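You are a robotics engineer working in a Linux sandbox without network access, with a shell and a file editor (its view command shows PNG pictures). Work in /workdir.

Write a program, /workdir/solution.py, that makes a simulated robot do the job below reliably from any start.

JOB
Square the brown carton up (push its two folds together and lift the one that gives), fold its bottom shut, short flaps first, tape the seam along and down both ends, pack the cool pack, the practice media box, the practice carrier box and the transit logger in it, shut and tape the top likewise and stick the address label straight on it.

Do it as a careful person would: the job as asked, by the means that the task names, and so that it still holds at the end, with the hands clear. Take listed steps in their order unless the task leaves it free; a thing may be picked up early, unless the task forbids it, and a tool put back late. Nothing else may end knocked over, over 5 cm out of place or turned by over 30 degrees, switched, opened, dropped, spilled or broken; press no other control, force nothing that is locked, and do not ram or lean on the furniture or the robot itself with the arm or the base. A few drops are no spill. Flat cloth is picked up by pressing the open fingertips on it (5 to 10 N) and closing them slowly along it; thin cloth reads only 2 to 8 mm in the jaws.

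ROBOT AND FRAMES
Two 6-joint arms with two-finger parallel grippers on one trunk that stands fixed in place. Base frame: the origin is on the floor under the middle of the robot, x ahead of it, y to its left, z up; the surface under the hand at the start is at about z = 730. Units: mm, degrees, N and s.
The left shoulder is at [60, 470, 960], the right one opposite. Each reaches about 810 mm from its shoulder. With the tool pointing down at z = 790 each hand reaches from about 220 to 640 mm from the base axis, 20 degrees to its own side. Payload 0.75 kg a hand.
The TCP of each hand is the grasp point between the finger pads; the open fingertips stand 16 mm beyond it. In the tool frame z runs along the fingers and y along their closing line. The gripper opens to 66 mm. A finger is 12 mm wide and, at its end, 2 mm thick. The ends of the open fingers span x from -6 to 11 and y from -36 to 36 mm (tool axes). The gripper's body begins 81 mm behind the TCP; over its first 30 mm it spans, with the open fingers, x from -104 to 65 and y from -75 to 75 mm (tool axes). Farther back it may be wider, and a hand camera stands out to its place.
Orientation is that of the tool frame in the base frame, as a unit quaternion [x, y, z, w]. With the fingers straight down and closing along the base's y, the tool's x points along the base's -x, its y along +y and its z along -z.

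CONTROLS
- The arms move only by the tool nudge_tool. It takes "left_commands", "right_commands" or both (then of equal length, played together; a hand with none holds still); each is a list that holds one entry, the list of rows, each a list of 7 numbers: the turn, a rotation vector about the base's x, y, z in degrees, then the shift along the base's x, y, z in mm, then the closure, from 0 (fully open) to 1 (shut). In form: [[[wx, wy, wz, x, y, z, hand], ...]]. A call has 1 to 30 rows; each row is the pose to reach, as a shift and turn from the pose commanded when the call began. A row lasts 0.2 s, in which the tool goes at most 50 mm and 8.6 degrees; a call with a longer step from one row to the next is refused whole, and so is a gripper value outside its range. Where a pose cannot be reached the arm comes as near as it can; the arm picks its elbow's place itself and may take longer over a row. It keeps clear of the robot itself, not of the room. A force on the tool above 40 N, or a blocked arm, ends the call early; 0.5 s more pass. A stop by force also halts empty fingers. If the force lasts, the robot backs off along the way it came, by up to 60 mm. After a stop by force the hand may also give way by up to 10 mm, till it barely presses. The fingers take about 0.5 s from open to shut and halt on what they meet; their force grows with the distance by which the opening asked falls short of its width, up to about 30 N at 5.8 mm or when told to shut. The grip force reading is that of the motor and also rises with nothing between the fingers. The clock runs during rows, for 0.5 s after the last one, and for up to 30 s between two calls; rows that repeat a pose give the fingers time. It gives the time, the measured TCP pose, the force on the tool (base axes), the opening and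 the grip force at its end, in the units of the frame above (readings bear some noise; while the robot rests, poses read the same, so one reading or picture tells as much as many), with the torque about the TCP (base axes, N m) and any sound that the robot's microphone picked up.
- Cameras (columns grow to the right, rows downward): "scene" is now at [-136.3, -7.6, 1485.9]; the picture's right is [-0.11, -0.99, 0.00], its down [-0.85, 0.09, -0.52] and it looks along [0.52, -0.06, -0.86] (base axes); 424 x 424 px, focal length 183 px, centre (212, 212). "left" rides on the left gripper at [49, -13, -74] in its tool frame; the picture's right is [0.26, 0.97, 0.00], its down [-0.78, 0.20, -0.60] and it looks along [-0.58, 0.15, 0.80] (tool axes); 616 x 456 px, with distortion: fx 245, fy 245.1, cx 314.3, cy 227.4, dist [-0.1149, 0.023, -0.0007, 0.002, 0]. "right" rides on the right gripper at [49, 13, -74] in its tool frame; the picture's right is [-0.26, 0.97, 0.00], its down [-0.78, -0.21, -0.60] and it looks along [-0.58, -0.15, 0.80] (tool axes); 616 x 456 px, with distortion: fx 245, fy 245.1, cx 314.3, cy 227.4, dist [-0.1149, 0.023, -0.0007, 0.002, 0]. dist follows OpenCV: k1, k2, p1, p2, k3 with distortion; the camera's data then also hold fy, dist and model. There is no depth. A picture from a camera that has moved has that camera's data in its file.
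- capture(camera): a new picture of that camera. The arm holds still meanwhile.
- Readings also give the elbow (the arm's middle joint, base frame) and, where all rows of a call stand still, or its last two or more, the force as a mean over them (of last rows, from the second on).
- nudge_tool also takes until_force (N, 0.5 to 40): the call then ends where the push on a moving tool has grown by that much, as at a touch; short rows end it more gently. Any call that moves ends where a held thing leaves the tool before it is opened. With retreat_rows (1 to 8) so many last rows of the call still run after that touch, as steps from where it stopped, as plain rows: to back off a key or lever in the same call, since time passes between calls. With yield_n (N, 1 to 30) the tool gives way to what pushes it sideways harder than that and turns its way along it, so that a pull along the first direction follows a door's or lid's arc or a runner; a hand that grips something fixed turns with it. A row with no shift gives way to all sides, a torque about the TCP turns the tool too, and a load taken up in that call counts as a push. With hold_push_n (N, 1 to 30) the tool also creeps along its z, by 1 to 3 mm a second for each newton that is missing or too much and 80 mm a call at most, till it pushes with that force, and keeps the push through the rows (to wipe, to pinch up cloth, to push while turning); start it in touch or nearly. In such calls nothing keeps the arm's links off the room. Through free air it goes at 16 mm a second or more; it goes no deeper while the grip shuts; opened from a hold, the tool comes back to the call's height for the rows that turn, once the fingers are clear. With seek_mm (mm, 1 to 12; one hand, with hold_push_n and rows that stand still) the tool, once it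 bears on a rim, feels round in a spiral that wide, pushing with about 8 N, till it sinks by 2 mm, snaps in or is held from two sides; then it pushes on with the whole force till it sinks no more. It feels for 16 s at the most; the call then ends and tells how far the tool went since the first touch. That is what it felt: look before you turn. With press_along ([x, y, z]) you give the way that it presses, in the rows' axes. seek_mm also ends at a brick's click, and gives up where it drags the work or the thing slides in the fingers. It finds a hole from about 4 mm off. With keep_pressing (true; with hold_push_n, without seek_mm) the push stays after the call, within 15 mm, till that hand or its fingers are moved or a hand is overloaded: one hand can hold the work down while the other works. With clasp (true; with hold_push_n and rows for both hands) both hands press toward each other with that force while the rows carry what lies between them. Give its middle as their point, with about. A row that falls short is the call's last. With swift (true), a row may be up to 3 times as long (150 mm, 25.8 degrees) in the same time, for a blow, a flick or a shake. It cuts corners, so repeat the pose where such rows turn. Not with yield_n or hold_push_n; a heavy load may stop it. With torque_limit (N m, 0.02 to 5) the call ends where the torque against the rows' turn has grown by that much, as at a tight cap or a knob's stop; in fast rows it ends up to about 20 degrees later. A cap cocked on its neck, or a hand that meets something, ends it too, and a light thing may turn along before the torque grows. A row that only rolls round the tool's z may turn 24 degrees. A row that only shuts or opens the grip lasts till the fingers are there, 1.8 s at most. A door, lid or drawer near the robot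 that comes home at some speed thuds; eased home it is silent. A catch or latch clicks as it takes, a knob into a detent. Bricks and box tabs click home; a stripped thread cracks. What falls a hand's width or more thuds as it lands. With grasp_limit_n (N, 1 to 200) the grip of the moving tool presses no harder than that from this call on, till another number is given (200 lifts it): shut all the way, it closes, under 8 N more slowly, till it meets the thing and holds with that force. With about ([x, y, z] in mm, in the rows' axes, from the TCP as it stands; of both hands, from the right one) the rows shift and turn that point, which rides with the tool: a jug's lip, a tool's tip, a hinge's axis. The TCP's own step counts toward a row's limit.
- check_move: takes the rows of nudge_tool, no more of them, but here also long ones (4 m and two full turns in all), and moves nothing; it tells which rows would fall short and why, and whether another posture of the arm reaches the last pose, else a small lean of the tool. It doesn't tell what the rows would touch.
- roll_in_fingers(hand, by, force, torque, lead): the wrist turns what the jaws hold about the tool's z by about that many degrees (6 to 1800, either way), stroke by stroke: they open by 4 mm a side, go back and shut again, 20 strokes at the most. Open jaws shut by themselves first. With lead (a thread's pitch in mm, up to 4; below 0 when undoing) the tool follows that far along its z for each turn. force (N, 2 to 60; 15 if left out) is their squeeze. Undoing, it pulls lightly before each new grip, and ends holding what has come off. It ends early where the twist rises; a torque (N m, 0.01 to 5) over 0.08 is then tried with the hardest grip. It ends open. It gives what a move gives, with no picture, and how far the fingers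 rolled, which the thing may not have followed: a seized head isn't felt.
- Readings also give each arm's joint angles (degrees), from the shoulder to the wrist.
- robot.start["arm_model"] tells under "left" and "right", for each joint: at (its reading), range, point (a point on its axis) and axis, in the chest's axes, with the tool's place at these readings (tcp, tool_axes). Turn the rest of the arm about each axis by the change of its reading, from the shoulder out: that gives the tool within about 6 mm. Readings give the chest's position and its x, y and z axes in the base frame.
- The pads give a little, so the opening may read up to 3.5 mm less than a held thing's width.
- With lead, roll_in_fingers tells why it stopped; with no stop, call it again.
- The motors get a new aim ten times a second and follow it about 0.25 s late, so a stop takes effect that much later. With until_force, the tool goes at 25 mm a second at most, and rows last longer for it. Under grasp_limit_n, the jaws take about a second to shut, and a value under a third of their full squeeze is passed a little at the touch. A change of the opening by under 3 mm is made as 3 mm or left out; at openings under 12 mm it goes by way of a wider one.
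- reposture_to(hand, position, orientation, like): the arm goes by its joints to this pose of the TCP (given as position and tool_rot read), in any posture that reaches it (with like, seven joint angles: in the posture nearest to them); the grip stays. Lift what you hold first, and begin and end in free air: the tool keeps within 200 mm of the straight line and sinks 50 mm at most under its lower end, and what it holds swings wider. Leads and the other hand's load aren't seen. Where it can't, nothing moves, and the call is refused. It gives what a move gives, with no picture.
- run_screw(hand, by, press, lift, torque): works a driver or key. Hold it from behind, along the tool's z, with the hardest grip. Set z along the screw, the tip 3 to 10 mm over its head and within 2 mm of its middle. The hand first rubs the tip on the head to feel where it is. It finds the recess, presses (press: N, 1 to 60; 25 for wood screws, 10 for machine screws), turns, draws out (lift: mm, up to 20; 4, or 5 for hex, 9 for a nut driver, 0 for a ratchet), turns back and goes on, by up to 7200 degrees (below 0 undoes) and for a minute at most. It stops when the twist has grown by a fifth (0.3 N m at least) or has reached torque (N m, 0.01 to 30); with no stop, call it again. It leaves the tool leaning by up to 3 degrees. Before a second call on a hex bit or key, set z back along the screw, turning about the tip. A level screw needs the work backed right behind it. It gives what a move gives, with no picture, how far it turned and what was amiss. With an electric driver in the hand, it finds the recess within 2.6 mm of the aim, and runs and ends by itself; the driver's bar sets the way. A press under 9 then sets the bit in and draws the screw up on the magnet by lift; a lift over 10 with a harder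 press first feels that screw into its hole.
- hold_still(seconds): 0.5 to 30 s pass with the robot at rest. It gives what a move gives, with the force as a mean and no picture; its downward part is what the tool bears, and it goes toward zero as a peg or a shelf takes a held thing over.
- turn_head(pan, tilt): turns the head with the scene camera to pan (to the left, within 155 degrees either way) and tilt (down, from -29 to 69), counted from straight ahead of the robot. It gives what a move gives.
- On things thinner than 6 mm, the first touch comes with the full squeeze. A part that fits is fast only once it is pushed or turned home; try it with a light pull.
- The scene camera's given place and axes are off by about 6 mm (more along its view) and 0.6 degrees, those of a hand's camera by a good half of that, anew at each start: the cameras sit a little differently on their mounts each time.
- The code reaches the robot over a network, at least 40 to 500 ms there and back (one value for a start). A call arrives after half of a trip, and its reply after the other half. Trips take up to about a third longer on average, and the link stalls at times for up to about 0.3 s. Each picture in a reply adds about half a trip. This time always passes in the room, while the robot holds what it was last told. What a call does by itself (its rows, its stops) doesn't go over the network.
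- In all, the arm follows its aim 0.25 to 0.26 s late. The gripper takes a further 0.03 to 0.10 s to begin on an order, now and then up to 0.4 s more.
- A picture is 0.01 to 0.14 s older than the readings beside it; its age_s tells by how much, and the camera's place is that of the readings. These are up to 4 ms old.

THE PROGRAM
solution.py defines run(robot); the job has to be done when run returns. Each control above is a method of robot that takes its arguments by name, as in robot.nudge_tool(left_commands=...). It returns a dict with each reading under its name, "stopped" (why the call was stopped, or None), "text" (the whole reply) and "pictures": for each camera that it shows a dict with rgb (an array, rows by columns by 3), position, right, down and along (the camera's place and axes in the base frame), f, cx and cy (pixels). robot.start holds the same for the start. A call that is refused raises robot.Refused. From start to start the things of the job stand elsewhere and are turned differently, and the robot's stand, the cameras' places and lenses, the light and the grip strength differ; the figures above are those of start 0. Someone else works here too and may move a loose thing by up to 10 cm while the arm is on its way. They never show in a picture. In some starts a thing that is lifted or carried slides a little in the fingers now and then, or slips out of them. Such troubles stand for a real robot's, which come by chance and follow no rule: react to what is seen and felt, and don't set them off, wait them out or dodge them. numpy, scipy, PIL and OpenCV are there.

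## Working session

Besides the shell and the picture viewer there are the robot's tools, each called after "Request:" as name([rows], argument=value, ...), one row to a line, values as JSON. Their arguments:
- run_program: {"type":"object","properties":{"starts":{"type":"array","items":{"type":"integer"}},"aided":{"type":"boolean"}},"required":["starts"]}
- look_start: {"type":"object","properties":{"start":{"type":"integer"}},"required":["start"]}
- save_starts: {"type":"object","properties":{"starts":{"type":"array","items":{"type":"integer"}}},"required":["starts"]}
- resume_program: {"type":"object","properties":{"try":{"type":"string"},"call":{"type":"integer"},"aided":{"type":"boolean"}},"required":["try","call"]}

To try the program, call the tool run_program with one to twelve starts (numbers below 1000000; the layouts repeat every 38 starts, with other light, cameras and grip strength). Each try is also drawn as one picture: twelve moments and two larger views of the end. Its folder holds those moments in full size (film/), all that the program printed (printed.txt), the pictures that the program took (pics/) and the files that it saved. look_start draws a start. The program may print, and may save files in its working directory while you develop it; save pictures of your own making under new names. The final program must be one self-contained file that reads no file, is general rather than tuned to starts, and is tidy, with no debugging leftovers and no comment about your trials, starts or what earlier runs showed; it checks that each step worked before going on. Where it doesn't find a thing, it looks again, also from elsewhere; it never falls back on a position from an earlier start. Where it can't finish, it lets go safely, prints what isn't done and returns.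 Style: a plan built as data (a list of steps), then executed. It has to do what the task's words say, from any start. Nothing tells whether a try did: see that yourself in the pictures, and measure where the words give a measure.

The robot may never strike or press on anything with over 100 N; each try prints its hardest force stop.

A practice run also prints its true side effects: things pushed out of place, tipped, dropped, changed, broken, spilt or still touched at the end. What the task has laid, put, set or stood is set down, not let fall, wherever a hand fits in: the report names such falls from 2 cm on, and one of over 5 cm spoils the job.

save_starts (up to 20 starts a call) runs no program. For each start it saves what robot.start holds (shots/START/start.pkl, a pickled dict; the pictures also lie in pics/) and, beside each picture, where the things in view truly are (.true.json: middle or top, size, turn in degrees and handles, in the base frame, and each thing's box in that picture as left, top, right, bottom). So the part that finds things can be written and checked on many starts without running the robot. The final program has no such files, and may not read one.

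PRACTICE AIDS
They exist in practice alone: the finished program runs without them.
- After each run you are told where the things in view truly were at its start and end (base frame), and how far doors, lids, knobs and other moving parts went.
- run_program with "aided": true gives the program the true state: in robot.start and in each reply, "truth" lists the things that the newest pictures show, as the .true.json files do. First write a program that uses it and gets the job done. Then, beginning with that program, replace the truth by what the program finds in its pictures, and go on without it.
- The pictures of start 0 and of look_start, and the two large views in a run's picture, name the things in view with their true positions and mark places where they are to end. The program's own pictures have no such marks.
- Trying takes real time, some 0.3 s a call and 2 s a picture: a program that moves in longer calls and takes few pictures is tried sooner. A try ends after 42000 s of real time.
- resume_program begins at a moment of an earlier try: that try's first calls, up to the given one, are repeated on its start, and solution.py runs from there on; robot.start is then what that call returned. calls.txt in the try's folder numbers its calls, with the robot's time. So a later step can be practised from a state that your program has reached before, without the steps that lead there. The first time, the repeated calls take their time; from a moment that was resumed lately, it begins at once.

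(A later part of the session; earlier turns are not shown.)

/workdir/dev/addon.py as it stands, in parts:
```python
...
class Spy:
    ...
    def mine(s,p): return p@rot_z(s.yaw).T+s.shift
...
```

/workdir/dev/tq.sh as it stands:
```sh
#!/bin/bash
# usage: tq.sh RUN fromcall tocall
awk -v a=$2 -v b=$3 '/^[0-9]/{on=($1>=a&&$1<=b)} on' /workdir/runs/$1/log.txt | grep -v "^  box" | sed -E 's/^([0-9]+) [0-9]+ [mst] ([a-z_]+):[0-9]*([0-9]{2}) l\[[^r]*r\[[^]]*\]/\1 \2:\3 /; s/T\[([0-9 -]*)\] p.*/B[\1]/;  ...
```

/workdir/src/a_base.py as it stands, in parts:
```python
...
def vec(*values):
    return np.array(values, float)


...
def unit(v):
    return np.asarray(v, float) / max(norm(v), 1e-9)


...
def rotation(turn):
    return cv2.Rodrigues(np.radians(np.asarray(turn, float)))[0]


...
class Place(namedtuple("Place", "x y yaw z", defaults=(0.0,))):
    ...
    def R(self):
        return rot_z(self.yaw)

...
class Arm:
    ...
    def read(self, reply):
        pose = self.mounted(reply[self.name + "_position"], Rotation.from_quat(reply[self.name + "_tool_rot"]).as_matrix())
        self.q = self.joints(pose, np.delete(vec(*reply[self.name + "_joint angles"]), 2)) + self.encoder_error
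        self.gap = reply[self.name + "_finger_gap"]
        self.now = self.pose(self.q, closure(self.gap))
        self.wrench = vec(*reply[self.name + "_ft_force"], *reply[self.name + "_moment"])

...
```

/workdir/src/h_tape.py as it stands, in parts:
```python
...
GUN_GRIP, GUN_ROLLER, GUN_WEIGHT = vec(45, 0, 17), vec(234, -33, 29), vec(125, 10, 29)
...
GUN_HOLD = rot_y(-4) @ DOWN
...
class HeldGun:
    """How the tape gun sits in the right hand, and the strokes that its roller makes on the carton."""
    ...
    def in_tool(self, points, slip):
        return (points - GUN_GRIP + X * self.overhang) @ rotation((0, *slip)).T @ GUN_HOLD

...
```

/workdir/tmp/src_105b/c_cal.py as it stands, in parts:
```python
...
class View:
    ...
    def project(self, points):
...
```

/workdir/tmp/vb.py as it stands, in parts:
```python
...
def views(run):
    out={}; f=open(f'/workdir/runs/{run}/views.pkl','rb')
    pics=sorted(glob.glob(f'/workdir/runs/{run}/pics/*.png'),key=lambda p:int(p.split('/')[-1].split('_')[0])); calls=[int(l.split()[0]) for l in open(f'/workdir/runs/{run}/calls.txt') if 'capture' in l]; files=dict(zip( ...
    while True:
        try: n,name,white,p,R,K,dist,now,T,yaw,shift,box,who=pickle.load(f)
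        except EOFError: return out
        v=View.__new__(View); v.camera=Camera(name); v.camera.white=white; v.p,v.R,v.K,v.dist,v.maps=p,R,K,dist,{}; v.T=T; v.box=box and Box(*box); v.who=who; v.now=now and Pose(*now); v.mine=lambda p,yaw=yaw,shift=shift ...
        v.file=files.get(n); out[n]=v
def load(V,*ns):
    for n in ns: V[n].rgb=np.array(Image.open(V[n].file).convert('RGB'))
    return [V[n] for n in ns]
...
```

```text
truly, at the start (base frame, mm): brown carton middle [361.0, -67.0, 732.0], turned -65.0 degrees; cool pack middle [531.0, 209.0, 742.0], turned 166.0 degrees; brown carton inside top [320.0, -85.0, 808.0], turned -65.0 degrees; practice media box middle [310.0, 238.0, 749.0], turned -97.0 degrees; practice carrier box middle [313.0, 119.0, 743.0], turned -5.0 degrees; transit logger middle [442.0, 319.0, 739.0], turned 2.0 degrees; address label middle [398.0, -625.0, 806.0], turned -56.0 degrees; brown carton left top flap middle [423.0, 1.0, 738.0], turned to 0.0 degrees (shut 90.0, open 0.0); brown carton back bottom flap middle [343.0, -240.0, 741.0], turned to 0.0 degrees (shut 90.0, open 0.0); brown carton back wall middle [423.0, -203.0, 741.0], turned to 178.0 degrees (shut 90.0, open 0.0); brown carton left wall middle [346.0, -35.0, 738.0], turned to 2.0 degrees (shut 90.0, open 0.0); brown carton front top flap middle [442.0, -30.0, 732.0], turned to 0.0 degrees (shut 90.0, open 0.0); brown carton back top flap middle [504.0, -166.0, 741.0], turned to 0.0 degrees (shut 90.0, open 0.0); brown carton front bottom flap middle [280.0, -104.0, 732.0], turned to 0.0 degrees (shut 90.0, open 0.0); brown carton left bottom flap middle [269.0, -70.0, 738.0], turned to 0.0 degrees (shut 90.0, open 0.0); blue tape gun middle [455.0, -434.0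, 759.0], turned 0.0 degrees
truly, at the end (base frame, mm): brown carton middle [474.0, -79.0, 782.0], turned -70.0 degrees; address label middle [394.0, -118.0, 835.0], turned 18.0 degrees; blue tape gun middle [459.0, -436.0, 759.0], turned -1.0 degrees; label feeder middle [420.0, -610.0, 767.0], turned -56.0 degrees; brown carton right top flap middle [426.0, -177.0, 829.0], turned to 90.0 degrees (shut 90.0, open 0.0); brown carton right wall middle [440.0, -213.0, 782.0], turned to 87.6 degrees (shut 90.0, open 0.0); brown carton back top flap middle [367.0, -123.0, 833.0], turned to 90.3 degrees (shut 90.0, open 0.0); brown carton back wall middle [331.0, -136.0, 782.0], turned to 92.4 degrees (shut 90.0, open 0.0); brown carton front top flap middle [438.0, -92.0, 833.0], turned to 90.3 degrees (shut 90.0, open 0.0); brown carton left wall middle [365.0, -2.0, 782.0], turned to 87.6 degrees (shut 90.0, open 0.0); brown carton left top flap middle [379.0, -38.0, 829.0], turned to 90.0 degrees (shut 90.0, open 0.0)
truly, parts that move: brown carton left top flap turns from 90 (shut) to 0 (open) degrees: 0 at the start, 0 to 111.5 on the way, 90 at the end; brown carton back bottom flap turns from 90 (shut) to 0 (open) degrees: 0 at the start, 0 to 90.3 on the way, 90 at the end; brown carton back wall turns from 90 (shut) to 0 (open) degrees: 178 at the start, 45 to 178 on the way, 92.4 at the end; brown carton left wall turns from 90 (shut) to 0 (open) degrees: 2 at the start, 2 to 135 on the way, 87.6 at the end; brown carton front top flap turns from 90 (shut) to 0 (open) degrees: 0 at the start, -40.7 to 90.3 on the way, 90.3 at the end; brown carton back top flap turns from 90 (shut) to 0 (open) degrees: 0 at the start, -31.9 to 90.3 on the way, 90.3 at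 the end; brown carton front bottom flap turns from 90 (shut) to 0 (open) degrees: 0 at the start, 0 to 90.3 on the way, 90 at the end; brown carton left bottom flap turns from 90 (shut) to 0 (open) degrees: 0 at the start, 0 to 108.9 on the way, 89.7 at the end
pack the practice carrier box: stopped in row 12 (left hand): the held thing left the tool

start 81: the program ran to its end; ended at 1066 s after 758 calls; force stops 0; side effects: none; picture: runs/107_start81/film.png
truly, at the start (base frame, mm): cool pack middle [336.0, 263.0, 742.0], turned 77.0 degrees; brown carton inside top [360.0, 47.0, 808.0], turned -128.0 degrees; practice media box middle [299.0, 378.0, 749.0], turned -179.0 degrees; practice carrier box middle [446.0, 400.0, 743.0], turned 143.0 degrees; transit logger middle [549.0, 200.0, 739.0], turned 53.0 degrees; address label middle [340.0, -515.0, 806.0], turned -71.0 degrees; brown carton back wall middle [304.0, -99.0, 741.0], turned to 178.0 degrees (shut 90.0, open 0.0); brown carton back top flap middle [374.0, -153.0, 741.0], turned to 0.0 degrees (shut 90.0, open 0.0); brown carton back bottom flap middle [233.0, -45.0, 741.0], turned to 0.0 degrees (shut 90.0, open 0.0); brown carton front top flap middle [466.0, -35.0, 732.0], turned to 0.0 degrees (shut 90.0, open 0.0); brown carton left wall middle [417.0, 47.0, 738.0], turned to 2.0 degrees (shut 90.0, open 0.0); brown carton left top flap middle [484.0, -4.0, 738.0], turned to 0.0 degrees (shut 90.0, open 0.0); brown carton front bottom flap middle [325.0, 74.0, 732.0], turned to 0.0 degrees (shut 90.0, open 0.0); brown carton left bottom flap middle [349.0, 99.0, 738.0], turned to 0.0 degrees (shut 90.0, open 0.0); blue tape gun middle [441.0, -334.0, 759.0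], turned 3.0 degrees; carton leaflet middle [730.0, 12.0, 863.0], turned -99.0 degrees
truly, at the end (base frame, mm): brown carton middle [482.0, -88.0, 782.0], turned -71.0 degrees; address label middle [401.0, -118.0, 835.0], turned 17.0 degrees; label feeder middle [365.0, -506.0, 767.0], turned -71.0 degrees; blue tape gun middle [443.0, -337.0, 759.0], turned 3.0 degrees; brown carton right top flap middle [433.0, -185.0, 829.0], turned to 90.0 degrees (shut 90.0, open 0.0); brown carton right wall middle [446.0, -220.0, 782.0], turned to 88.3 degrees (shut 90.0, open 0.0); brown carton back top flap middle [374.0, -129.0, 833.0], turned to 90.3 degrees (shut 90.0, open 0.0); brown carton back wall middle [338.0, -141.0, 782.0], turned to 91.7 degrees (shut 90.0, open 0.0); brown carton front top flap middle [446.0, -100.0, 833.0], turned to 90.3 degrees (shut 90.0, open 0.0); brown carton left wall middle [373.0, -9.0, 782.0], turned to 88.3 degrees (shut 90.0, open 0.0); brown carton left top flap middle [387.0, -45.0, 829.0], turned to 90.0 degrees (shut 90.0, open 0.0)
truly, parts that move: brown carton back wall turns from 90 (shut) to 0 (open) degrees: 178 at the start, 45 to 178 on the way, 91.7 at the end; brown carton back top flap turns from 90 (shut) to 0 (open) degrees: 0 at the start, -31.7 to 90.3 on the way, 90.3 at the end; brown carton back bottom flap turns from 90 (shut) to 0 (open) degrees: 0 at the start, 0 to 90.3 on the way, 90 at the end; brown carton front top flap turns from 90 (shut) to 0 (open) degrees: 0 at the start, -37.5 to 90.3 on the way, 90.3 at the end; brown carton left wall turns from 90 (shut) to 0 (open) degrees: 2 at the start, 2 to 135 on the way, 88.3 at the end; brown carton left top flap turns from 90 (shut) to 0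 (open) degrees: 0 at the start, 0 to 110.5 on the way, 90 at the end; brown carton front bottom flap turns from 90 (shut) to 0 (open) degrees: 0 at the start, 0 to 90.3 on the way, 90 at the end; brown carton left bottom flap turns from 90 (shut) to 0 (open) degrees: 0 at the start, 0 to 108.8 on the way, 89.7 at the end
open the flat carton: neither fold gave

start 82: the program ran to its end; ended at 1250 s after 873 calls; force stops 1, the hardest at 40 N; side effects: none; picture: runs/107_start82/film.png
truly, at the start (base frame, mm): brown carton middle [354.0, -45.0, 732.0], turned -70.0 degrees; cool pack middle [340.0, 164.0, 742.0], turned -5.0 degrees; brown carton inside top [312.0, -60.0, 808.0], turned -70.0 degrees; practice media box middle [370.0, 318.0, 749.0], turned -1.0 degrees; practice carrier box middle [467.0, 161.0, 743.0], turned -95.0 degrees; transit logger middle [532.0, 330.0, 739.0], turned 173.0 degrees; address label middle [289.0, -543.0, 806.0], turned -96.0 degrees; brown carton back wall middle [405.0, -186.0, 741.0], turned to 178.0 degrees (shut 90.0, open 0.0); brown carton back bottom flap middle [322.0, -216.0, 741.0], turned to 0.0 degrees (shut 90.0, open 0.0); brown carton back top flap middle [489.0, -155.0, 741.0], turned to 0.0 degrees (shut 90.0, open 0.0); brown carton left wall middle [342.0, -12.0, 738.0], turned to 2.0 degrees (shut 90.0, open 0.0); brown carton front bottom flap middle [270.0, -75.0, 732.0], turned to 0.0 degrees (shut 90.0, open 0.0); brown carton front top flap middle [437.0, -15.0, 732.0], turned to 0.0 degrees (shut 90.0, open 0.0); brown carton left bottom flap middle [262.0, -41.0, 738.0], turned to 0.0 degrees (shut 90.0, open 0.0); brown carton left top flap middle [422.0,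 17.0, 738.0], turned to 0.0 degrees (shut 90.0, open 0.0); blue tape gun middle [440.0, -366.0, 759.0], turned 8.0 degrees
truly, at the end (base frame, mm): brown carton middle [487.0, -89.0, 782.0], turned -70.0 degrees; address label middle [410.0, -112.0, 835.0], turned 17.0 degrees; label feeder middle [314.0, -546.0, 767.0], turned -96.0 degrees; blue tape gun middle [442.0, -368.0, 759.0], turned 7.0 degrees; brown carton right top flap middle [439.0, -185.0, 829.0], turned to 90.0 degrees (shut 90.0, open 0.0); brown carton right wall middle [452.0, -221.0, 782.0], turned to 89.9 degrees (shut 90.0, open 0.0); brown carton back top flap middle [378.0, -128.0, 833.0], turned to 90.3 degrees (shut 90.0, open 0.0); brown carton back wall middle [342.0, -141.0, 782.0], turned to 90.1 degrees (shut 90.0, open 0.0); brown carton front top flap middle [451.0, -102.0, 833.0], turned to 90.3 degrees (shut 90.0, open 0.0); brown carton left wall middle [377.0, -10.0, 782.0], turned to 89.9 degrees (shut 90.0, open 0.0); brown carton left top flap middle [390.0, -46.0, 829.0], turned to 90.0 degrees (shut 90.0, open 0.0)
truly, parts that move: brown carton back wall turns from 90 (shut) to 0 (open) degrees: 178 at the start, 45 to 178 on the way, 90.1 at the end; brown carton back bottom flap turns from 90 (shut) to 0 (open) degrees: 0 at the start, 0 to 90.3 on the way, 90 at the end; brown carton back top flap turns from 90 (shut) to 0 (open) degrees: 0 at the start, -33.3 to 90.3 on the way, 90.3 at the end; brown carton left wall turns from 90 (shut) to 0 (open) degrees: 2 at the start, 2 to 135 on the way, 89.9 at the end; brown carton front bottom flap turns from 90 (shut) to 0 (open) degrees: 0 at the start, 0 to 90.3 on the way, 90 at the end; brown carton front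 top flap turns from 90 (shut) to 0 (open) degrees: 0 at the start, -41.2 to 90.3 on the way, 90.3 at the end; brown carton left bottom flap turns from 90 (shut) to 0 (open) degrees: 0 at the start, 0 to 108.6 on the way, 89.7 at the end; brown carton left top flap turns from 90 (shut) to 0 (open) degrees: 0 at the start, 0 to 109.4 on the way, 90 at the end
tape the bottom: no tape comes off the gun

start 86: the program ran to its end; ended at 1064 s after 754 calls; force stops 0; side effects: none; picture: runs/107_start86/film.png
truly, at the start (base frame, mm): brown carton middle [414.0, -32.0, 732.0], turned -112.0 degrees; cool pack middle [311.0, 220.0, 742.0], turned 93.0 degrees; brown carton inside top [373.0, -15.0, 808.0], turned -112.0 degrees; practice media box middle [305.0, 429.0, 749.0], turned -127.0 degrees; practice carrier box middle [411.0, 191.0, 743.0], turned -45.0 degrees; transit logger middle [585.0, 273.0, 739.0], turned -162.0 degrees; address label middle [311.0, -577.0, 806.0], turned -87.0 degrees; brown carton back bottom flap middle [275.0, -137.0, 741.0], turned to 0.0 degrees (shut 90.0, open 0.0); brown carton back wall middle [358.0, -171.0, 741.0], turned to 178.0 degrees (shut 90.0, open 0.0); brown carton front bottom flap middle [332.0, 2.0, 732.0], turned to 0.0 degrees (shut 90.0, open 0.0); brown carton left bottom flap middle [348.0, 33.0, 738.0], turned to 0.0 degrees (shut 90.0, open 0.0); brown carton left wall middle [427.0, 1.0, 738.0], turned to 2.0 degrees (shut 90.0, open 0.0); brown carton back top flap middle [440.0, -204.0, 741.0], turned to 0.0 degrees (shut 90.0, open 0.0); brown carton front top flap middle [496.0, -65.0, 732.0], turned to 0.0 degrees (shut 90.0, open 0.0); brown carton left top flap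 middle [506.0, -31.0, 738.0], turned to 0.0 degrees (shut 90.0, open 0.0); blue tape gun middle [450.0, -370.0, 759.0], turned 2.0 degrees
truly, at the end (base frame, mm): brown carton middle [485.0, -86.0, 782.0], turned -71.0 degrees; address label middle [392.0, -107.0, 835.0], turned 16.0 degrees; label feeder middle [336.0, -577.0, 767.0], turned -86.0 degrees; blue tape gun middle [455.0, -369.0, 759.0], turned 1.0 degrees; brown carton right top flap middle [436.0, -183.0, 829.0], turned to 89.9 degrees (shut 90.0, open 0.0); brown carton right wall middle [449.0, -219.0, 782.0], turned to 88.4 degrees (shut 90.0, open 0.0); brown carton back top flap middle [377.0, -128.0, 833.0], turned to 90.3 degrees (shut 90.0, open 0.0); brown carton back wall middle [341.0, -140.0, 782.0], turned to 91.6 degrees (shut 90.0, open 0.0); brown carton front top flap middle [449.0, -99.0, 833.0], turned to 90.3 degrees (shut 90.0, open 0.0); brown carton left wall middle [376.0, -7.0, 782.0], turned to 88.4 degrees (shut 90.0, open 0.0); brown carton left top flap middle [390.0, -43.0, 829.0], turned to 89.9 degrees (shut 90.0, open 0.0)
truly, parts that move: brown carton back bottom flap turns from 90 (shut) to 0 (open) degrees: 0 at the start, 0 to 90.3 on the way, 90 at the end; brown carton back wall turns from 90 (shut) to 0 (open) degrees: 178 at the start, 45 to 178 on the way, 91.6 at the end; brown carton front bottom flap turns from 90 (shut) to 0 (open) degrees: 0 at the start, -0.1 to 90.3 on the way, 90 at the end; brown carton left bottom flap turns from 90 (shut) to 0 (open) degrees: 0 at the start, 0 to 108.3 on the way, 89.7 at the end; brown carton left wall turns from 90 (shut) to 0 (open) degrees: 2 at the start, 2 to 135 on the way, 88.4 at the end; brown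 carton back top flap turns from 90 (shut) to 0 (open) degrees: 0 at the start, -31.6 to 90.3 on the way, 90.3 at the end; brown carton front top flap turns from 90 (shut) to 0 (open) degrees: 0 at the start, -43.2 to 90.3 on the way, 90.3 at the end; brown carton left top flap turns from 90 (shut) to 0 (open) degrees: 0 at the start, -0.5 to 108.7 on the way, 89.9 at the end

start 88: the program ran to its end; ended at 1763 s after 1219 calls; force stops 0; side effects: none; picture: runs/107_start88/film.png
truly, at the start (base frame, mm): brown carton middle [450.0, 0.0, 732.0], turned -79.0 degrees; cool pack middle [350.0, 183.0, 742.0], turned 159.0 degrees; brown carton inside top [407.0, -9.0, 808.0], turned -79.0 degrees; practice media box middle [310.0, 442.0, 749.0], turned 176.0 degrees; practice carrier box middle [433.0, 270.0, 743.0], turned 9.0 degrees; transit logger middle [589.0, 255.0, 739.0], turned 14.0 degrees; address label middle [348.0, -574.0, 806.0], turned -91.0 degrees; brown carton front bottom flap middle [363.0, -17.0, 732.0], turned to 0.0 degrees (shut 90.0, open 0.0); brown carton left bottom flap middle [360.0, 18.0, 738.0], turned to 0.0 degrees (shut 90.0, open 0.0); brown carton back bottom flap middle [392.0, -164.0, 741.0], turned to 0.0 degrees (shut 90.0, open 0.0); brown carton left wall middle [443.0, 34.0, 738.0], turned to 2.0 degrees (shut 90.0, open 0.0); brown carton back wall middle [479.0, -147.0, 741.0], turned to 178.0 degrees (shut 90.0, open 0.0); brown carton left top flap middle [527.0, 51.0, 738.0], turned to 0.0 degrees (shut 90.0, open 0.0); brown carton front top flap middle [537.0, 17.0, 732.0], turned to 0.0 degrees (shut 90.0, open 0.0); brown carton back top flap middle [567.0, -130.0, 741.0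], turned to 0.0 degrees (shut 90.0, open 0.0); blue tape gun middle [499.0, -357.0, 759.0], turned 18.0 degrees
truly, at the end (base frame, mm): brown carton middle [340.0, -153.0, 856.0], turned -73.0 degrees; cool pack middle [564.0, 382.0, 742.0], turned 45.0 degrees; brown carton inside top [414.0, -131.0, 901.0], turned -73.0 degrees; practice media box middle [310.0, 442.0, 749.0], turned 176.0 degrees; practice carrier box middle [462.0, 443.0, 743.0], turned 0.0 degrees; transit logger middle [589.0, 255.0, 739.0], turned 14.0 degrees; address label middle [348.0, -574.0, 806.0], turned -91.0 degrees; brown carton left wall middle [382.0, -24.0, 856.0], turned to 89.4 degrees (shut 90.0, open 0.0); brown carton left bottom flap middle [392.0, -61.0, 903.0], turned to 90.0 degrees (shut 90.0, open 0.0); brown carton right wall middle [446.0, -238.0, 856.0], turned to 89.4 degrees (shut 90.0, open 0.0); brown carton right bottom flap middle [435.0, -202.0, 903.0], turned to 90.0 degrees (shut 90.0, open 0.0); brown carton front bottom flap middle [377.0, -142.0, 907.0], turned to 90.0 degrees (shut 90.0, open 0.0); brown carton left top flap middle [382.0, -24.0, 772.0], turned to 0.0 degrees (shut 90.0, open 0.0); brown carton back bottom flap middle [451.0, -121.0, 907.0], turned to 90.3 degrees (shut 90.0, open 0.0); brown carton right top flap middle [446.0, -238.0, 772.0], turned to 0.0 degrees (shut 90.0, open 0.0); blue tape gun middle [502.0, -360.0, 759.0], turned 18.0 degrees
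truly, parts that move: brown carton front bottom flap turns from 90 (shut) to 0 (open) degrees: 0 at the start, -0.1 to 90.3 on the way, 90 at the end; brown carton left bottom flap turns from 90 (shut) to 0 (open) degrees: 0 at the start, 0 to 109.5 on the way, 90 at the end; brown carton back bottom flap turns from 90 (shut) to 0 (open) degrees: 0 at the start, 0 to 90.4 on the way, 90.3 at the end; brown carton left wall turns from 90 (shut) to 0 (open) degrees: 2 at the start, 2 to 135 on the way, 89.4 at the end; brown carton back wall turns from 90 (shut) to 0 (open) degrees: 178 at the start, 45 to 178 on the way, 90.6 at the end; brown carton left top flap turns from 90 (shut) to 0 (open) degrees: 0 at the start, 0 to 0 on the way, 0 at the end; brown carton front top flap turns from 90 (shut) to 0 (open) degrees: 0 at the start, -2.9 to 2 on the way, 0 at the end; brown carton back top flap turns from 90 (shut) to 0 (open) degrees: 0 at the start, -0.1 to 3.7 on the way, 1.9 at the end
tape the bottom: no tape comes off the gun
tape the bottom: no tape comes off the gun
tape the bottom: no tape comes off the gun
tape the bottom: stopped in row 29 (right hand): the held thing left the tool
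tape the bottom: no tape comes off the gun
GAVE UP at 7

start 92: the program ran to its end; ended at 1097 s after 728 calls; force stops 0; side effects: none; picture: runs/107_start92/film.png
truly, at the start (base frame, mm): brown carton middle [370.0, -65.0, 732.0], turned -90.0 degrees; cool pack middle [404.0, 352.0, 742.0], turned 96.0 degrees; brown carton inside top [325.0, -65.0, 808.0], turned -90.0 degrees; practice media box middle [285.0, 332.0, 749.0], turned -175.0 degrees; practice carrier box middle [471.0, 323.0, 743.0], turned -92.0 degrees; transit logger middle [493.0, 140.0, 739.0], turned 63.0 degrees; address label middle [325.0, -585.0, 806.0], turned -90.0 degrees; brown carton left wall middle [370.0, -30.0, 738.0], turned to 2.0 degrees (shut 90.0, open 0.0); brown carton left bottom flap middle [285.0, -30.0, 738.0], turned to 0.0 degrees (shut 90.0, open 0.0); brown carton front bottom flap middle [281.0, -65.0, 732.0], turned to 0.0 degrees (shut 90.0, open 0.0); brown carton back wall middle [370.0, -215.0, 741.0], turned to 178.0 degrees (shut 90.0, open 0.0); brown carton back bottom flap middle [281.0, -215.0, 741.0], turned to 0.0 degrees (shut 90.0, open 0.0); brown carton left top flap middle [455.0, -30.0, 738.0], turned to 0.0 degrees (shut 90.0, open 0.0); brown carton front top flap middle [459.0, -65.0, 732.0], turned to 0.0 degrees (shut 90.0, open 0.0); brown carton back top flap middle [459.0, -215.0, 741.0], turned to 0.0 degrees (shut 90.0, open 0.0); blue tape gun middle [394.0, -441.0, 759.0], turned 10.0 degrees
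truly, at the end (base frame, mm): brown carton middle [478.0, -98.0, 782.0], turned -72.0 degrees; address label middle [391.0, -131.0, 835.0], turned 17.0 degrees; blue tape gun middle [395.0, -441.0, 759.0], turned 9.0 degrees; label feeder middle [351.0, -585.0, 767.0], turned -90.0 degrees; brown carton right top flap middle [428.0, -195.0, 829.0], turned to 89.9 degrees (shut 90.0, open 0.0); brown carton right wall middle [441.0, -231.0, 782.0], turned to 87.8 degrees (shut 90.0, open 0.0); brown carton back top flap middle [370.0, -139.0, 833.0], turned to 90.3 degrees (shut 90.0, open 0.0); brown carton back wall middle [334.0, -151.0, 782.0], turned to 92.2 degrees (shut 90.0, open 0.0); brown carton front top flap middle [442.0, -110.0, 833.0], turned to 90.2 degrees (shut 90.0, open 0.0); brown carton left wall middle [371.0, -18.0, 782.0], turned to 87.8 degrees (shut 90.0, open 0.0); brown carton left top flap middle [384.0, -54.0, 829.0], turned to 89.9 degrees (shut 90.0, open 0.0)
truly, parts that move: brown carton left wall turns from 90 (shut) to 0 (open) degrees: 2 at the start, 2 to 135 on the way, 87.8 at the end; brown carton left bottom flap turns from 90 (shut) to 0 (open) degrees: 0 at the start, 0 to 109.2 on the way, 89.7 at the end; brown carton front bottom flap turns from 90 (shut) to 0 (open) degrees: 0 at the start, 0 to 90.3 on the way, 90 at the end; brown carton back wall turns from 90 (shut) to 0 (open) degrees: 178 at the start, 45 to 178 on the way, 92.2 at the end; brown carton back bottom flap turns from 90 (shut) to 0 (open) degrees: 0 at the start, 0 to 90.3 on the way, 90 at the end; brown carton left top flap turns from 90 (shut) to 0 (open) degrees: 0 at the start, 0 to 119.7 on the way, 89.9 at the end; brown carton front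 top flap turns from 90 (shut) to 0 (open) degrees: 0 at the start, -40.3 to 90.3 on the way, 90.2 at the end; brown carton back top flap turns from 90 (shut) to 0 (open) degrees: 0 at the start, -29.1 to 90.3 on the way, 90.3 at the end
```

```bash
cd /workdir; for s in 17 52 56 76 78 82 88; do echo "--- $s"; grep -n "STOP\|!!" runs/107_start$s/log.txt | cut -c1-110; done; sed -n '/^== 7/,$p' runs/107_start88/log.txt | grep -n "up_the_end" | head -3 | cut -c1-30
```

```text
--- 17
288:  STOP 397 stopped in row 4 (left hand): the force on the tool passed its limit at 47 N (the readings are 
289:!! stopped in row 4 (left hand): the force on the tool passed its limit at 47 N
--- 52
221:  STOP 301 stopped in row 10 (right hand): the force on the tool passed its limit at 40 N (the readings ar
223:  STOP 303 stopped in row 6 (right hand): the force on the tool passed its limit at 40 N (the readings are
556:!! the tape has gaps
--- 56
193:  STOP 272 stopped in row 6 (right hand): the force on the tool passed its limit at 40 N (the readings are
535:  STOP 730 stopped in row 28 (right hand): the arm was blocked; the commanded pose is now the measured one
--- 76
491:  STOP 648 stopped in row 1 (right hand): the force on the tool passed its limit at 44 N (the readings are
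492:!! stopped in row 1 (right hand): the force on the tool passed its limit at 44 N
505:  STOP 666 stopped in row 1 (right hand): the force on the tool passed its limit at 42 N (the readings are
506:!! stopped in row 1 (right hand): the force on the tool passed its limit at 42 N
--- 78
80:!! neither fold gave
99:!! neither fold gave
147:!! the carton sprang back out of square
172:!! the carton sprang back out of square
197:!! the carton sprang back out of square
--- 82
199:!! no tape comes off the gun
294:  STOP 415 stopped in row 3 (right hand): the force on the tool passed its limit at 40 N (the readings are
--- 88
309:!! no tape comes off the gun
509:!! no tape comes off the gun
678:!! no tape comes off the gun
713:  STOP 959 stopped in row 29 (right hand): the held thing left the tool; the commanded pose is now the mea
714:!! stopped in row 29 (right hand): the held thing left the tool
888:!! no tape comes off the gun
35:245 363 m up_the_end:1647 l
36:247 364 s up_the_end:1648 l
37:248 366 m up_the_end:1649 l
```

```bash
cd /workdir && dev/tq.sh 107_start88 234 345 150
```

```text
234 ease:31 e[0 -1 1]g38 
235 grip_gun:37 e[1 0 1]g20  gun(0.5 0.5) T[-4 0 13 0 -1]
238 take_gun:59 e[2 1 4]g20 roller[-227 -261 -66] 
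240 take_gun:60 e[0 -1 3]g20 roller[-5 -314 321] 
242 tape_seam:78 e[1 -1 5]g20 roller[3 -152 75]  gun(5.3 0.9) T[-3 0 12 6 0]
245 up_the_end:47 e[2 -2 4]g20 roller[3 -142 -46] R[4 -138 -39]w[6 0] B[405 -117 17 126]
247 up_the_end:48 e[0 0 -1]g20 roller[2 -142 -51] 
248 up_the_end:49 e[-1 9 0]g20 rip roller[-1 -119 -51] R[2 -125 -47]w[6 3] B[405 -117 17 126]
250 up_the_end:50 e[-2 12 -3]g21 rip, rip roller[-4 -115 -12] R[-1 -126 -8]w[6 4] B[405 -117 17 126]
252 run_the_gun:55 e[0 1 -2]g20 roller[-2 -124 25] 
253 land:53 e[-1 2 -2]g20 roller[-3 -121 25] 
254 land:54 e[0 1 -2]g20 roller[-1 -100 23]  gun(5.7 2. ) T[-2 -1 12 6 2]
256 land:56 e[1 0 -1]g20 roller[0 -101 21] 
256 land:57 e[1 0 -1]g20 roller[0 -101 21] 
257 land:58 e[1 0 -5]g20 rip roller[-1 -97 7]  gun( 3.9 -0.1) T[-3 0 12 5 -1]
259 roll:66 e[0 1 -6]g20 roller[-2 -88 6]  gun( 0.4 -1.9) T[-4 -2 12 0 -2]
261 roll:66 e[0 0 -2]g20 rip roller[0 -75 7]  gun(-2.6 -2.9) T[-5 -3 12 -4 -2]
263 roll:66 e[-1 0 -1]g20 roller[-1 -59 8]  gun(-3.2 -2.4) T[-6 -2 12 -4 -2]
265 roll:66 e[0 1 -1]g20 roller[0 -56 12]  gun(-3.3 -2.6) T[-5 -2 12 -4 -2]
267 roll:66 e[-1 -1 0]g20 rip roller[0 -42 12]  gun(-3.6 -2.7) T[-5 -2 13 -4 -2]
269 roll:66 e[-1 0 0]g20 rip roller[-1 -27 11] 
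270 run_the_gun:61 e[-1 1 0]g20 roller[-1 -27 11] 
271 run_the_gun:62 e[-1 1 0]g20 roller[-1 -27 11] 
272 run_the_gun:63 e[-1 1 0]g20 roller[-1 -27 11] 
273 run_the_gun:64 e[-1 1 0]g20 roller[-1 -27 11]  gun(-3.8 -1.9) T[-6 -2 12 -5 -2]
275 roll:66 e[-1 -1 0]g20 roller[-2 -29 11]  gun(-4. -2.1) T[-7 -3 13 -5 -1]
277 roll:66 e[-1 0 0]g20 rip roller[-2 -13 11]  gun(-4. -1.8) T[-6 -3 12 -5 0]
279 roll:66 e[0 -1 0]g20 rip roller[-2 3 10]  gun(-7.2 -6.4) T[-6 -3 13 -5 0]
281 roll:66 e[-1 0 0]g20 roller[-3 21 10]  gun(-7.2 -8.4) T[-7 -2 13 -4 0]
283 roll:66 e[-1 -1 -1]g20 roller[-5 37 8] 
284 land:53 e[-2 2 -7]g20 roller[-11 37 20] 
285 land:54 e[-2 1 -5]g20 roller[-8 -35 21]  gun( 7.3 -1.3) T[-2 -2 14 6 -1]
287 land:56 e[-2 1 -5]g20 roller[-9 -36 17] 
288 land:57 e[-1 1 0]g20 roller[-5 -36 22] 
289 land:58 e[1 3 2]g20 rip roller[-1 -35 14]  gun( 6.1 -1.4) T[-2 -3 14 5 -1]
291 roll:66 e[-2 3 0]g20 roller[-7 -31 14]  gun( 6.2 -1.4) T[-3 -2 15 5 -1]
293 roll:66 e[1 1 0]g20 rip roller[-2 -15 13]  gun( 4.7 -1.9) T[-3 -3 14 4 -1]
295 roll:66 e[1 1 0]g20 rip roller[-2 4 13]  gun( 3.1 -1.8) T[-4 -2 14 2 -1]
297 roll:66 e[0 2 -2]g20 roller[-4 23 10]  gun(-1.2 -1.2) T[-6 -2 13 -2 0]
299 roll:66 e[-1 3 -1]g20 rip roller[-6 43 10]  gun(-6.7 -5.1) T[-6 -2 13 -4 0]
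301 roll:66 e[1 0 -2]g20 roller[-5 61 8]  gun(-7.1 -7.8) T[-6 -2 13 -4 1]
303 roll:66 e[0 2 -6]g20 rip roller[-6 82 3]  gun(-7.1 -7.8) T[-6 -2 13 -3 1]
305 roll:66 e[-4 6 0]g20 roller[-8 82 6]  gun(-7.3 -8.8) T[-6 -2 13 -3 1]
307 roll:66 e[-1 4 -6]g20 roller[-7 87 2]  gun(-7.3 -8.3) T[-6 -2 13 -4 1]
309 roll:66 e[-2 5 -9]g20 rip roller[-6 103 0] 
310 down_the_end:85 e[-3 2 2]g20 roller[-7 133 9] R[-9 111 21]w[-2 -1] B[404 -118 17 126] gun(-6.8 -1.2) T[-6 -1 13 -2 -1]
313 down_the_end:87 e[-1 -1 8]g20 roller[-3 133 -9] R[13 133 -7]w[-2 0] B[404 -118 17 126] gun( -7.4 -10.7) T[-5 -1 13 -2 0]
316 down_the_end:92 e[-10 11 -4]g21 rip roller[-11 141 -19] R[6 129 -6]w[-2 -5] B[404 -118 17 126] gun( -7.5 -14.2) T[-5 -1 14 -2 -5]
319 down_the_end:92 e[-8 9 -5]g21 roller[-10 140 -16] R[7 129 -5]w[-2 -5] B[404 -118 17 126] gun( -7.5 -13.6) T[-5 -1 13 -2 -5]
322 down_the_end:92 e[-5 6 -4]g21 roller[-8 139 -13] R[9 129 -3]w[-2 -6] B[404 -118 17 126] gun( -7.5 -15.4) T[-4 0 13 -2 -6]
325 down_the_end:00 e[13 -16 10]g20 rip, snap roller[9 99 -16] R[23 76 14]w[-2 1] B[405 -118 17 126] gun(-7.4 -6.5) T[-6 -1 13 -2 1]
329 withdraw:07 e[0 0 18]g20 roller[3 89 2] R[16 56 13]w[-3 1] B[405 -118 17 126]
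331 withdraw:08 e[2 -1 -1]g20 roller[-2 98 33] R[14 66 41]w[-2 0] B[405 -118 17 126]
332 withdraw:09 e[2 -1 -1]g20 roller[-2 98 33] 
333 land:53 e[1 -1 3]g20 roller[-2 98 29] 
334 land:54 e[-1 1 1]g20 roller[-4 70 26]  gun(-7.2 -7.2) T[-5 -2 13 -2 0]
336 land:56 e[-1 1 2]g20 roller[-4 72 24] 
338 land:57 e[0 -2 0]g20 roller[-3 68 22] 
339 land:58 e[-1 2 -1]g20 rip roller[-3 67 11]  gun( -7.5 -13.6) T[-5 -2 13 -2 0]
341 roll:66 e[-5 9 2]g20 roller[-7 73 13]  gun(-7.1 -8.6) T[-5 -2 13 -1 0]
343 roll:66 e[1 0 -8]g20 roller[-4 75 6]  gun(-7.3 -8.5) T[-6 -2 13 -1 1]
345 roll:66 e[-1 3 -11]g20 rip roller[-6 98 -1] 
```

```bash
cd /workdir && cat > tmp/a.py <<'E'
exec(open('tmp/vb.py').read())
V=views('107_start88')
ns=[n for n in V if V[n].who[0]=='seen_slip']; print(ns[:40])
def crop(n,slips):
    v,=load(V,n); im=v.rgb.copy(); g=HeldGun.__new__(HeldGun); g.overhang=0
    t=v.T['blue tape gun']; o,c=(v.mine(vec(*p)) for p in (t['handles'][0],t['centre'])); G=v.now.R@GUN_HOLD.T; w=np.degrees(np.cross(unit((93,17.5,0)),unit((c-o)@G)))
    P=[c+G@rotation(w)@vec(141,-50.5,25)]+[v.now.p+v.now.R@g.in_tool(GUN_ROLLER+Z*25,s) for s in slips]
    uv=v.project(np.array(P)); print(n,uv.round(),w.round(1))
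    im=cv2.resize(im,None,fx=2,fy=2,interpolation=cv2.INTER_CUBIC)
    for p,col in zip(uv,[(0,255,0),(255,0,0)]): cv2.circle(im,tuple(int(x*2) for x in p),12,col,1)
    return im[0:420,360:800][::-1,::-1]
ims=[crop(n,[s]) for n,s in ((278,(-4,-1.8)),(280,(-7.2,-6.4)),(302,(-7.1,-7.8)),(312,(-6.8,-1.2)),(318,(-7.5,-14)),(335,(-7.2,-7.2)))]
Image.fromarray(np.vstack([np.hstack(ims[:3]),np.hstack(ims[3:])])).save('tmp/m.png')
E
python3 tmp/a.py | cut -c1-300
```

```text
[236, 244, 255, 258, 260, 262, 264, 266, 268, 274, 276, 278, 280, 282, 286, 290, 292, 294, 296, 298, 300, 302, 304, 306, 308, 312, 315, 318, 321, 324, 327, 335, 340, 342, 344, 348, 351, 354, 357, 360]
278 [[321. 442.]
 [320. 438.]] [ 1.  -5.1 -0.5]
280 [[322. 441.]
 [301. 452.]] [ 0.9 -4.9 -0.1]
302 [[327. 436.]
 [295. 452.]] [ 0.7 -3.8  0.9]
312 [[323. 428.]
 [323. 451.]] [ 0.3 -1.8 -0.5]
318 [[306. 430.]
 [267. 453.]] [ 0.4 -2.  -4.7]
335 [[324. 429.]
 [296. 452.]] [ 0.4 -2.   0.1]
```

```bash
cd /workdir && sed -i 's/return im\[0:420,360:800\]/return im[600:912,420:860]/' tmp/a.py && python3 tmp/a.py >/dev/null
```

```text
(no output)
```

View /workdir/tmp/m.png

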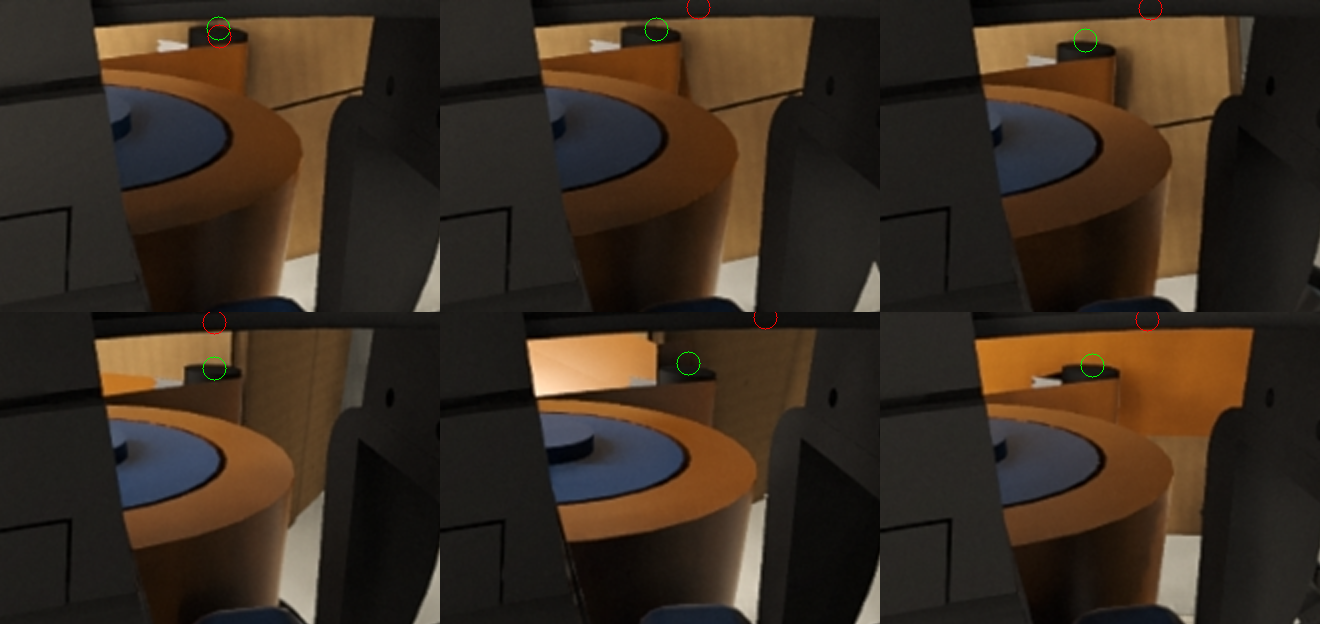

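```bash
cd /workdir && sed -n 1,75p src/e_see.py; cat dev/gs.py | head -30
```

```text
# ---------------------------------------------------------------- finding things in pictures

TINTS = {"brown": (4, 0.085), "pale orange": (4, 0.085), "orange": (0, 0.16), "yellow": (27, 0.14), "pale green": (110, 0.04),
         "green": (110, 0.13), "blue": (-179, 0.14), "shiny blue": (-179, 0.08)}  # hue, and the saturation from which it counts
BURNT = 246
# A part's faces show its cue, but for so many last ones, the holes. Print or blur may hide all but the share that is due.
Part = namedtuple("Part", "cue weight faces holes due", defaults=(0, 1.0))


def channels(view):
    """Red, green and blue relative to the table. Where brown or blue is burnt out, its likely colour is restored."""
    rgb = cv2.GaussianBlur(view.rgb.astype(np.float32), (0, 0), 0.6)
    (r, g, b), (burnt_r, burnt_g, burnt_b) = np.moveaxis(rgb / view.camera.white, 2, 0), np.moveaxis(rgb > BURNT, 2, 0)
    brown = burnt_r & (0.4 * g < b) & (b < 0.82 * g)
    g = np.where(brown & burnt_g, np.maximum(g, 1.5 * b), g)
    r = np.where(brown, np.maximum(r, 1.25 * g), r)
    b = np.where(burnt_b & (r < 0.7 * g), np.maximum(b, 1.45 * g), b)
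    return np.float32([r, g, b])


def colours(view):
    """Hue, saturation and relative brightness of each pixel."""
    if "colours" not in view.maps:
        r, g, b = channels(view)
        u, v, level = r - b, (2 * g - r - b) / 3 ** 0.5, np.maximum(np.maximum(r, g), b)
        light = float(np.percentile(level[::4, ::4], 88) * (1 + 0.6 * (view.rgb[::4, ::4] > BURNT).mean()))
        view.maps["colours"] = bearing(v, u), np.hypot(u, v) / (r + g + b + 0.02), level / light
    return view.maps["colours"]


def evidence(view, cue):
    """For each pixel: 1 where it shows the cue, -1 where it doesn't, 0 where it is too dark to tell."""
    if cue not in view.maps:
        hue, saturation, level = colours(view)
        lit, burnt = np.clip((level - 0.38) / 0.15, 0, 1), view.rgb > BURNT
        if cue == "light":
            shown = np.clip((level - 0.65) / 0.25, -1, 1)
        elif cue == "print":
            detail = cv2.morphologyEx(level, cv2.MORPH_BLACKHAT, np.ones((7, 7)))
            shown = np.clip(cv2.blur(detail, (7, 7)) / 0.04 - 1, np.where(burnt[..., 2], -0.1, -0.6), 1) * lit
        else:
            centre, half = TINTS[cue]
            if "orange" in cue:
                hue = np.where(burnt[..., 0], hue - np.clip(hue, 0, 30), hue)
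            if "pale" in cue:
                lit = lit * ~burnt[..., 1]
            kin = np.clip((24 - abs((hue - centre + 180) % 360 - 180)) / 10, 0, 1)
            shown = np.clip((saturation * kin - half) / min(half, 0.14), -1, 1)
            shown = shown * np.where(shown > 0, np.clip((level - 0.1) / 0.1, 0, 1), lit)
        doubtful = "orange" in cue and view.camera.white.max() > BURNT
        view.maps[cue] = np.float32(shown * (0.3 if doubtful else 1))
    return view.maps[cue]


def sample(values, view, points):
    """A picture's values where the view shows a grid of points."""
    pixels = view.project(points.reshape(-1, 3)).reshape(len(points), -1, 2)
    return cv2.remap(values, pixels.astype(np.float32), None, cv2.INTER_LINEAR)


def table_colour(view):
    """The colour of white: the table's or, if that is burnt out, that of the greys in the picture."""
    pixels = view.project(skin((280, -560, TABLE), (620, 420, TABLE), 10)).round().astype(int)
    pixels = pixels[((pixels >= 0) & (pixels < view.rgb.shape[1::-1])).all(1)]
    samples = view.rgb[pixels[:, 1], pixels[:, 0]].astype(float)
    white = np.median(samples[samples.min(1) >= np.percentile(samples.min(1), 70)], axis=0)
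    if white.max() < BURNT:
        return white
    greys = view.rgb[(view.rgb.max(2) < BURNT) & (view.rgb.min(2) > 30)].astype(float)
    return 300 * np.median(greys / greys.mean(1, keepdims=True), axis=0)


def outline(faces, pieces=4):
import sys,glob,re
for r in sys.argv[1:]:
  for d in sorted(glob.glob(f'/workdir/runs/{r}*'),key=lambda d:int(d.split('start')[1])):
    L=open(d+'/log.txt').read().splitlines(); P=[]
    for i,l in enumerate(L):
        if l.startswith('  gun'):
            if 'take_gun' in L[i-1]: P.append([L[i-1].split()[0],re.findall(r'g(\d+)',L[i-1])[-1],[],''])
            P[-1][2].append(l)
        if P and not P[-1][3] and (l.startswith('!!') or l.startswith('  bare')): P[-1][3]=l.strip()[:60]
    for n,g,G,res in P:
        f=lambda l:(re.findall(r'T(\[.*\])',l) or ['?'])[0]
        e=lambda l:'(%d %d)'%tuple(round(float(x)) for x in re.findall(r'\[(.*?)\]',l)[0].split())
        print(d.split('/')[-1],n,'g'+g,len(G),f(G[0]),*[f(G[k])+e(G[k]) for k in (1,2,len(G)//2,-1) if k<len(G)],res)
```

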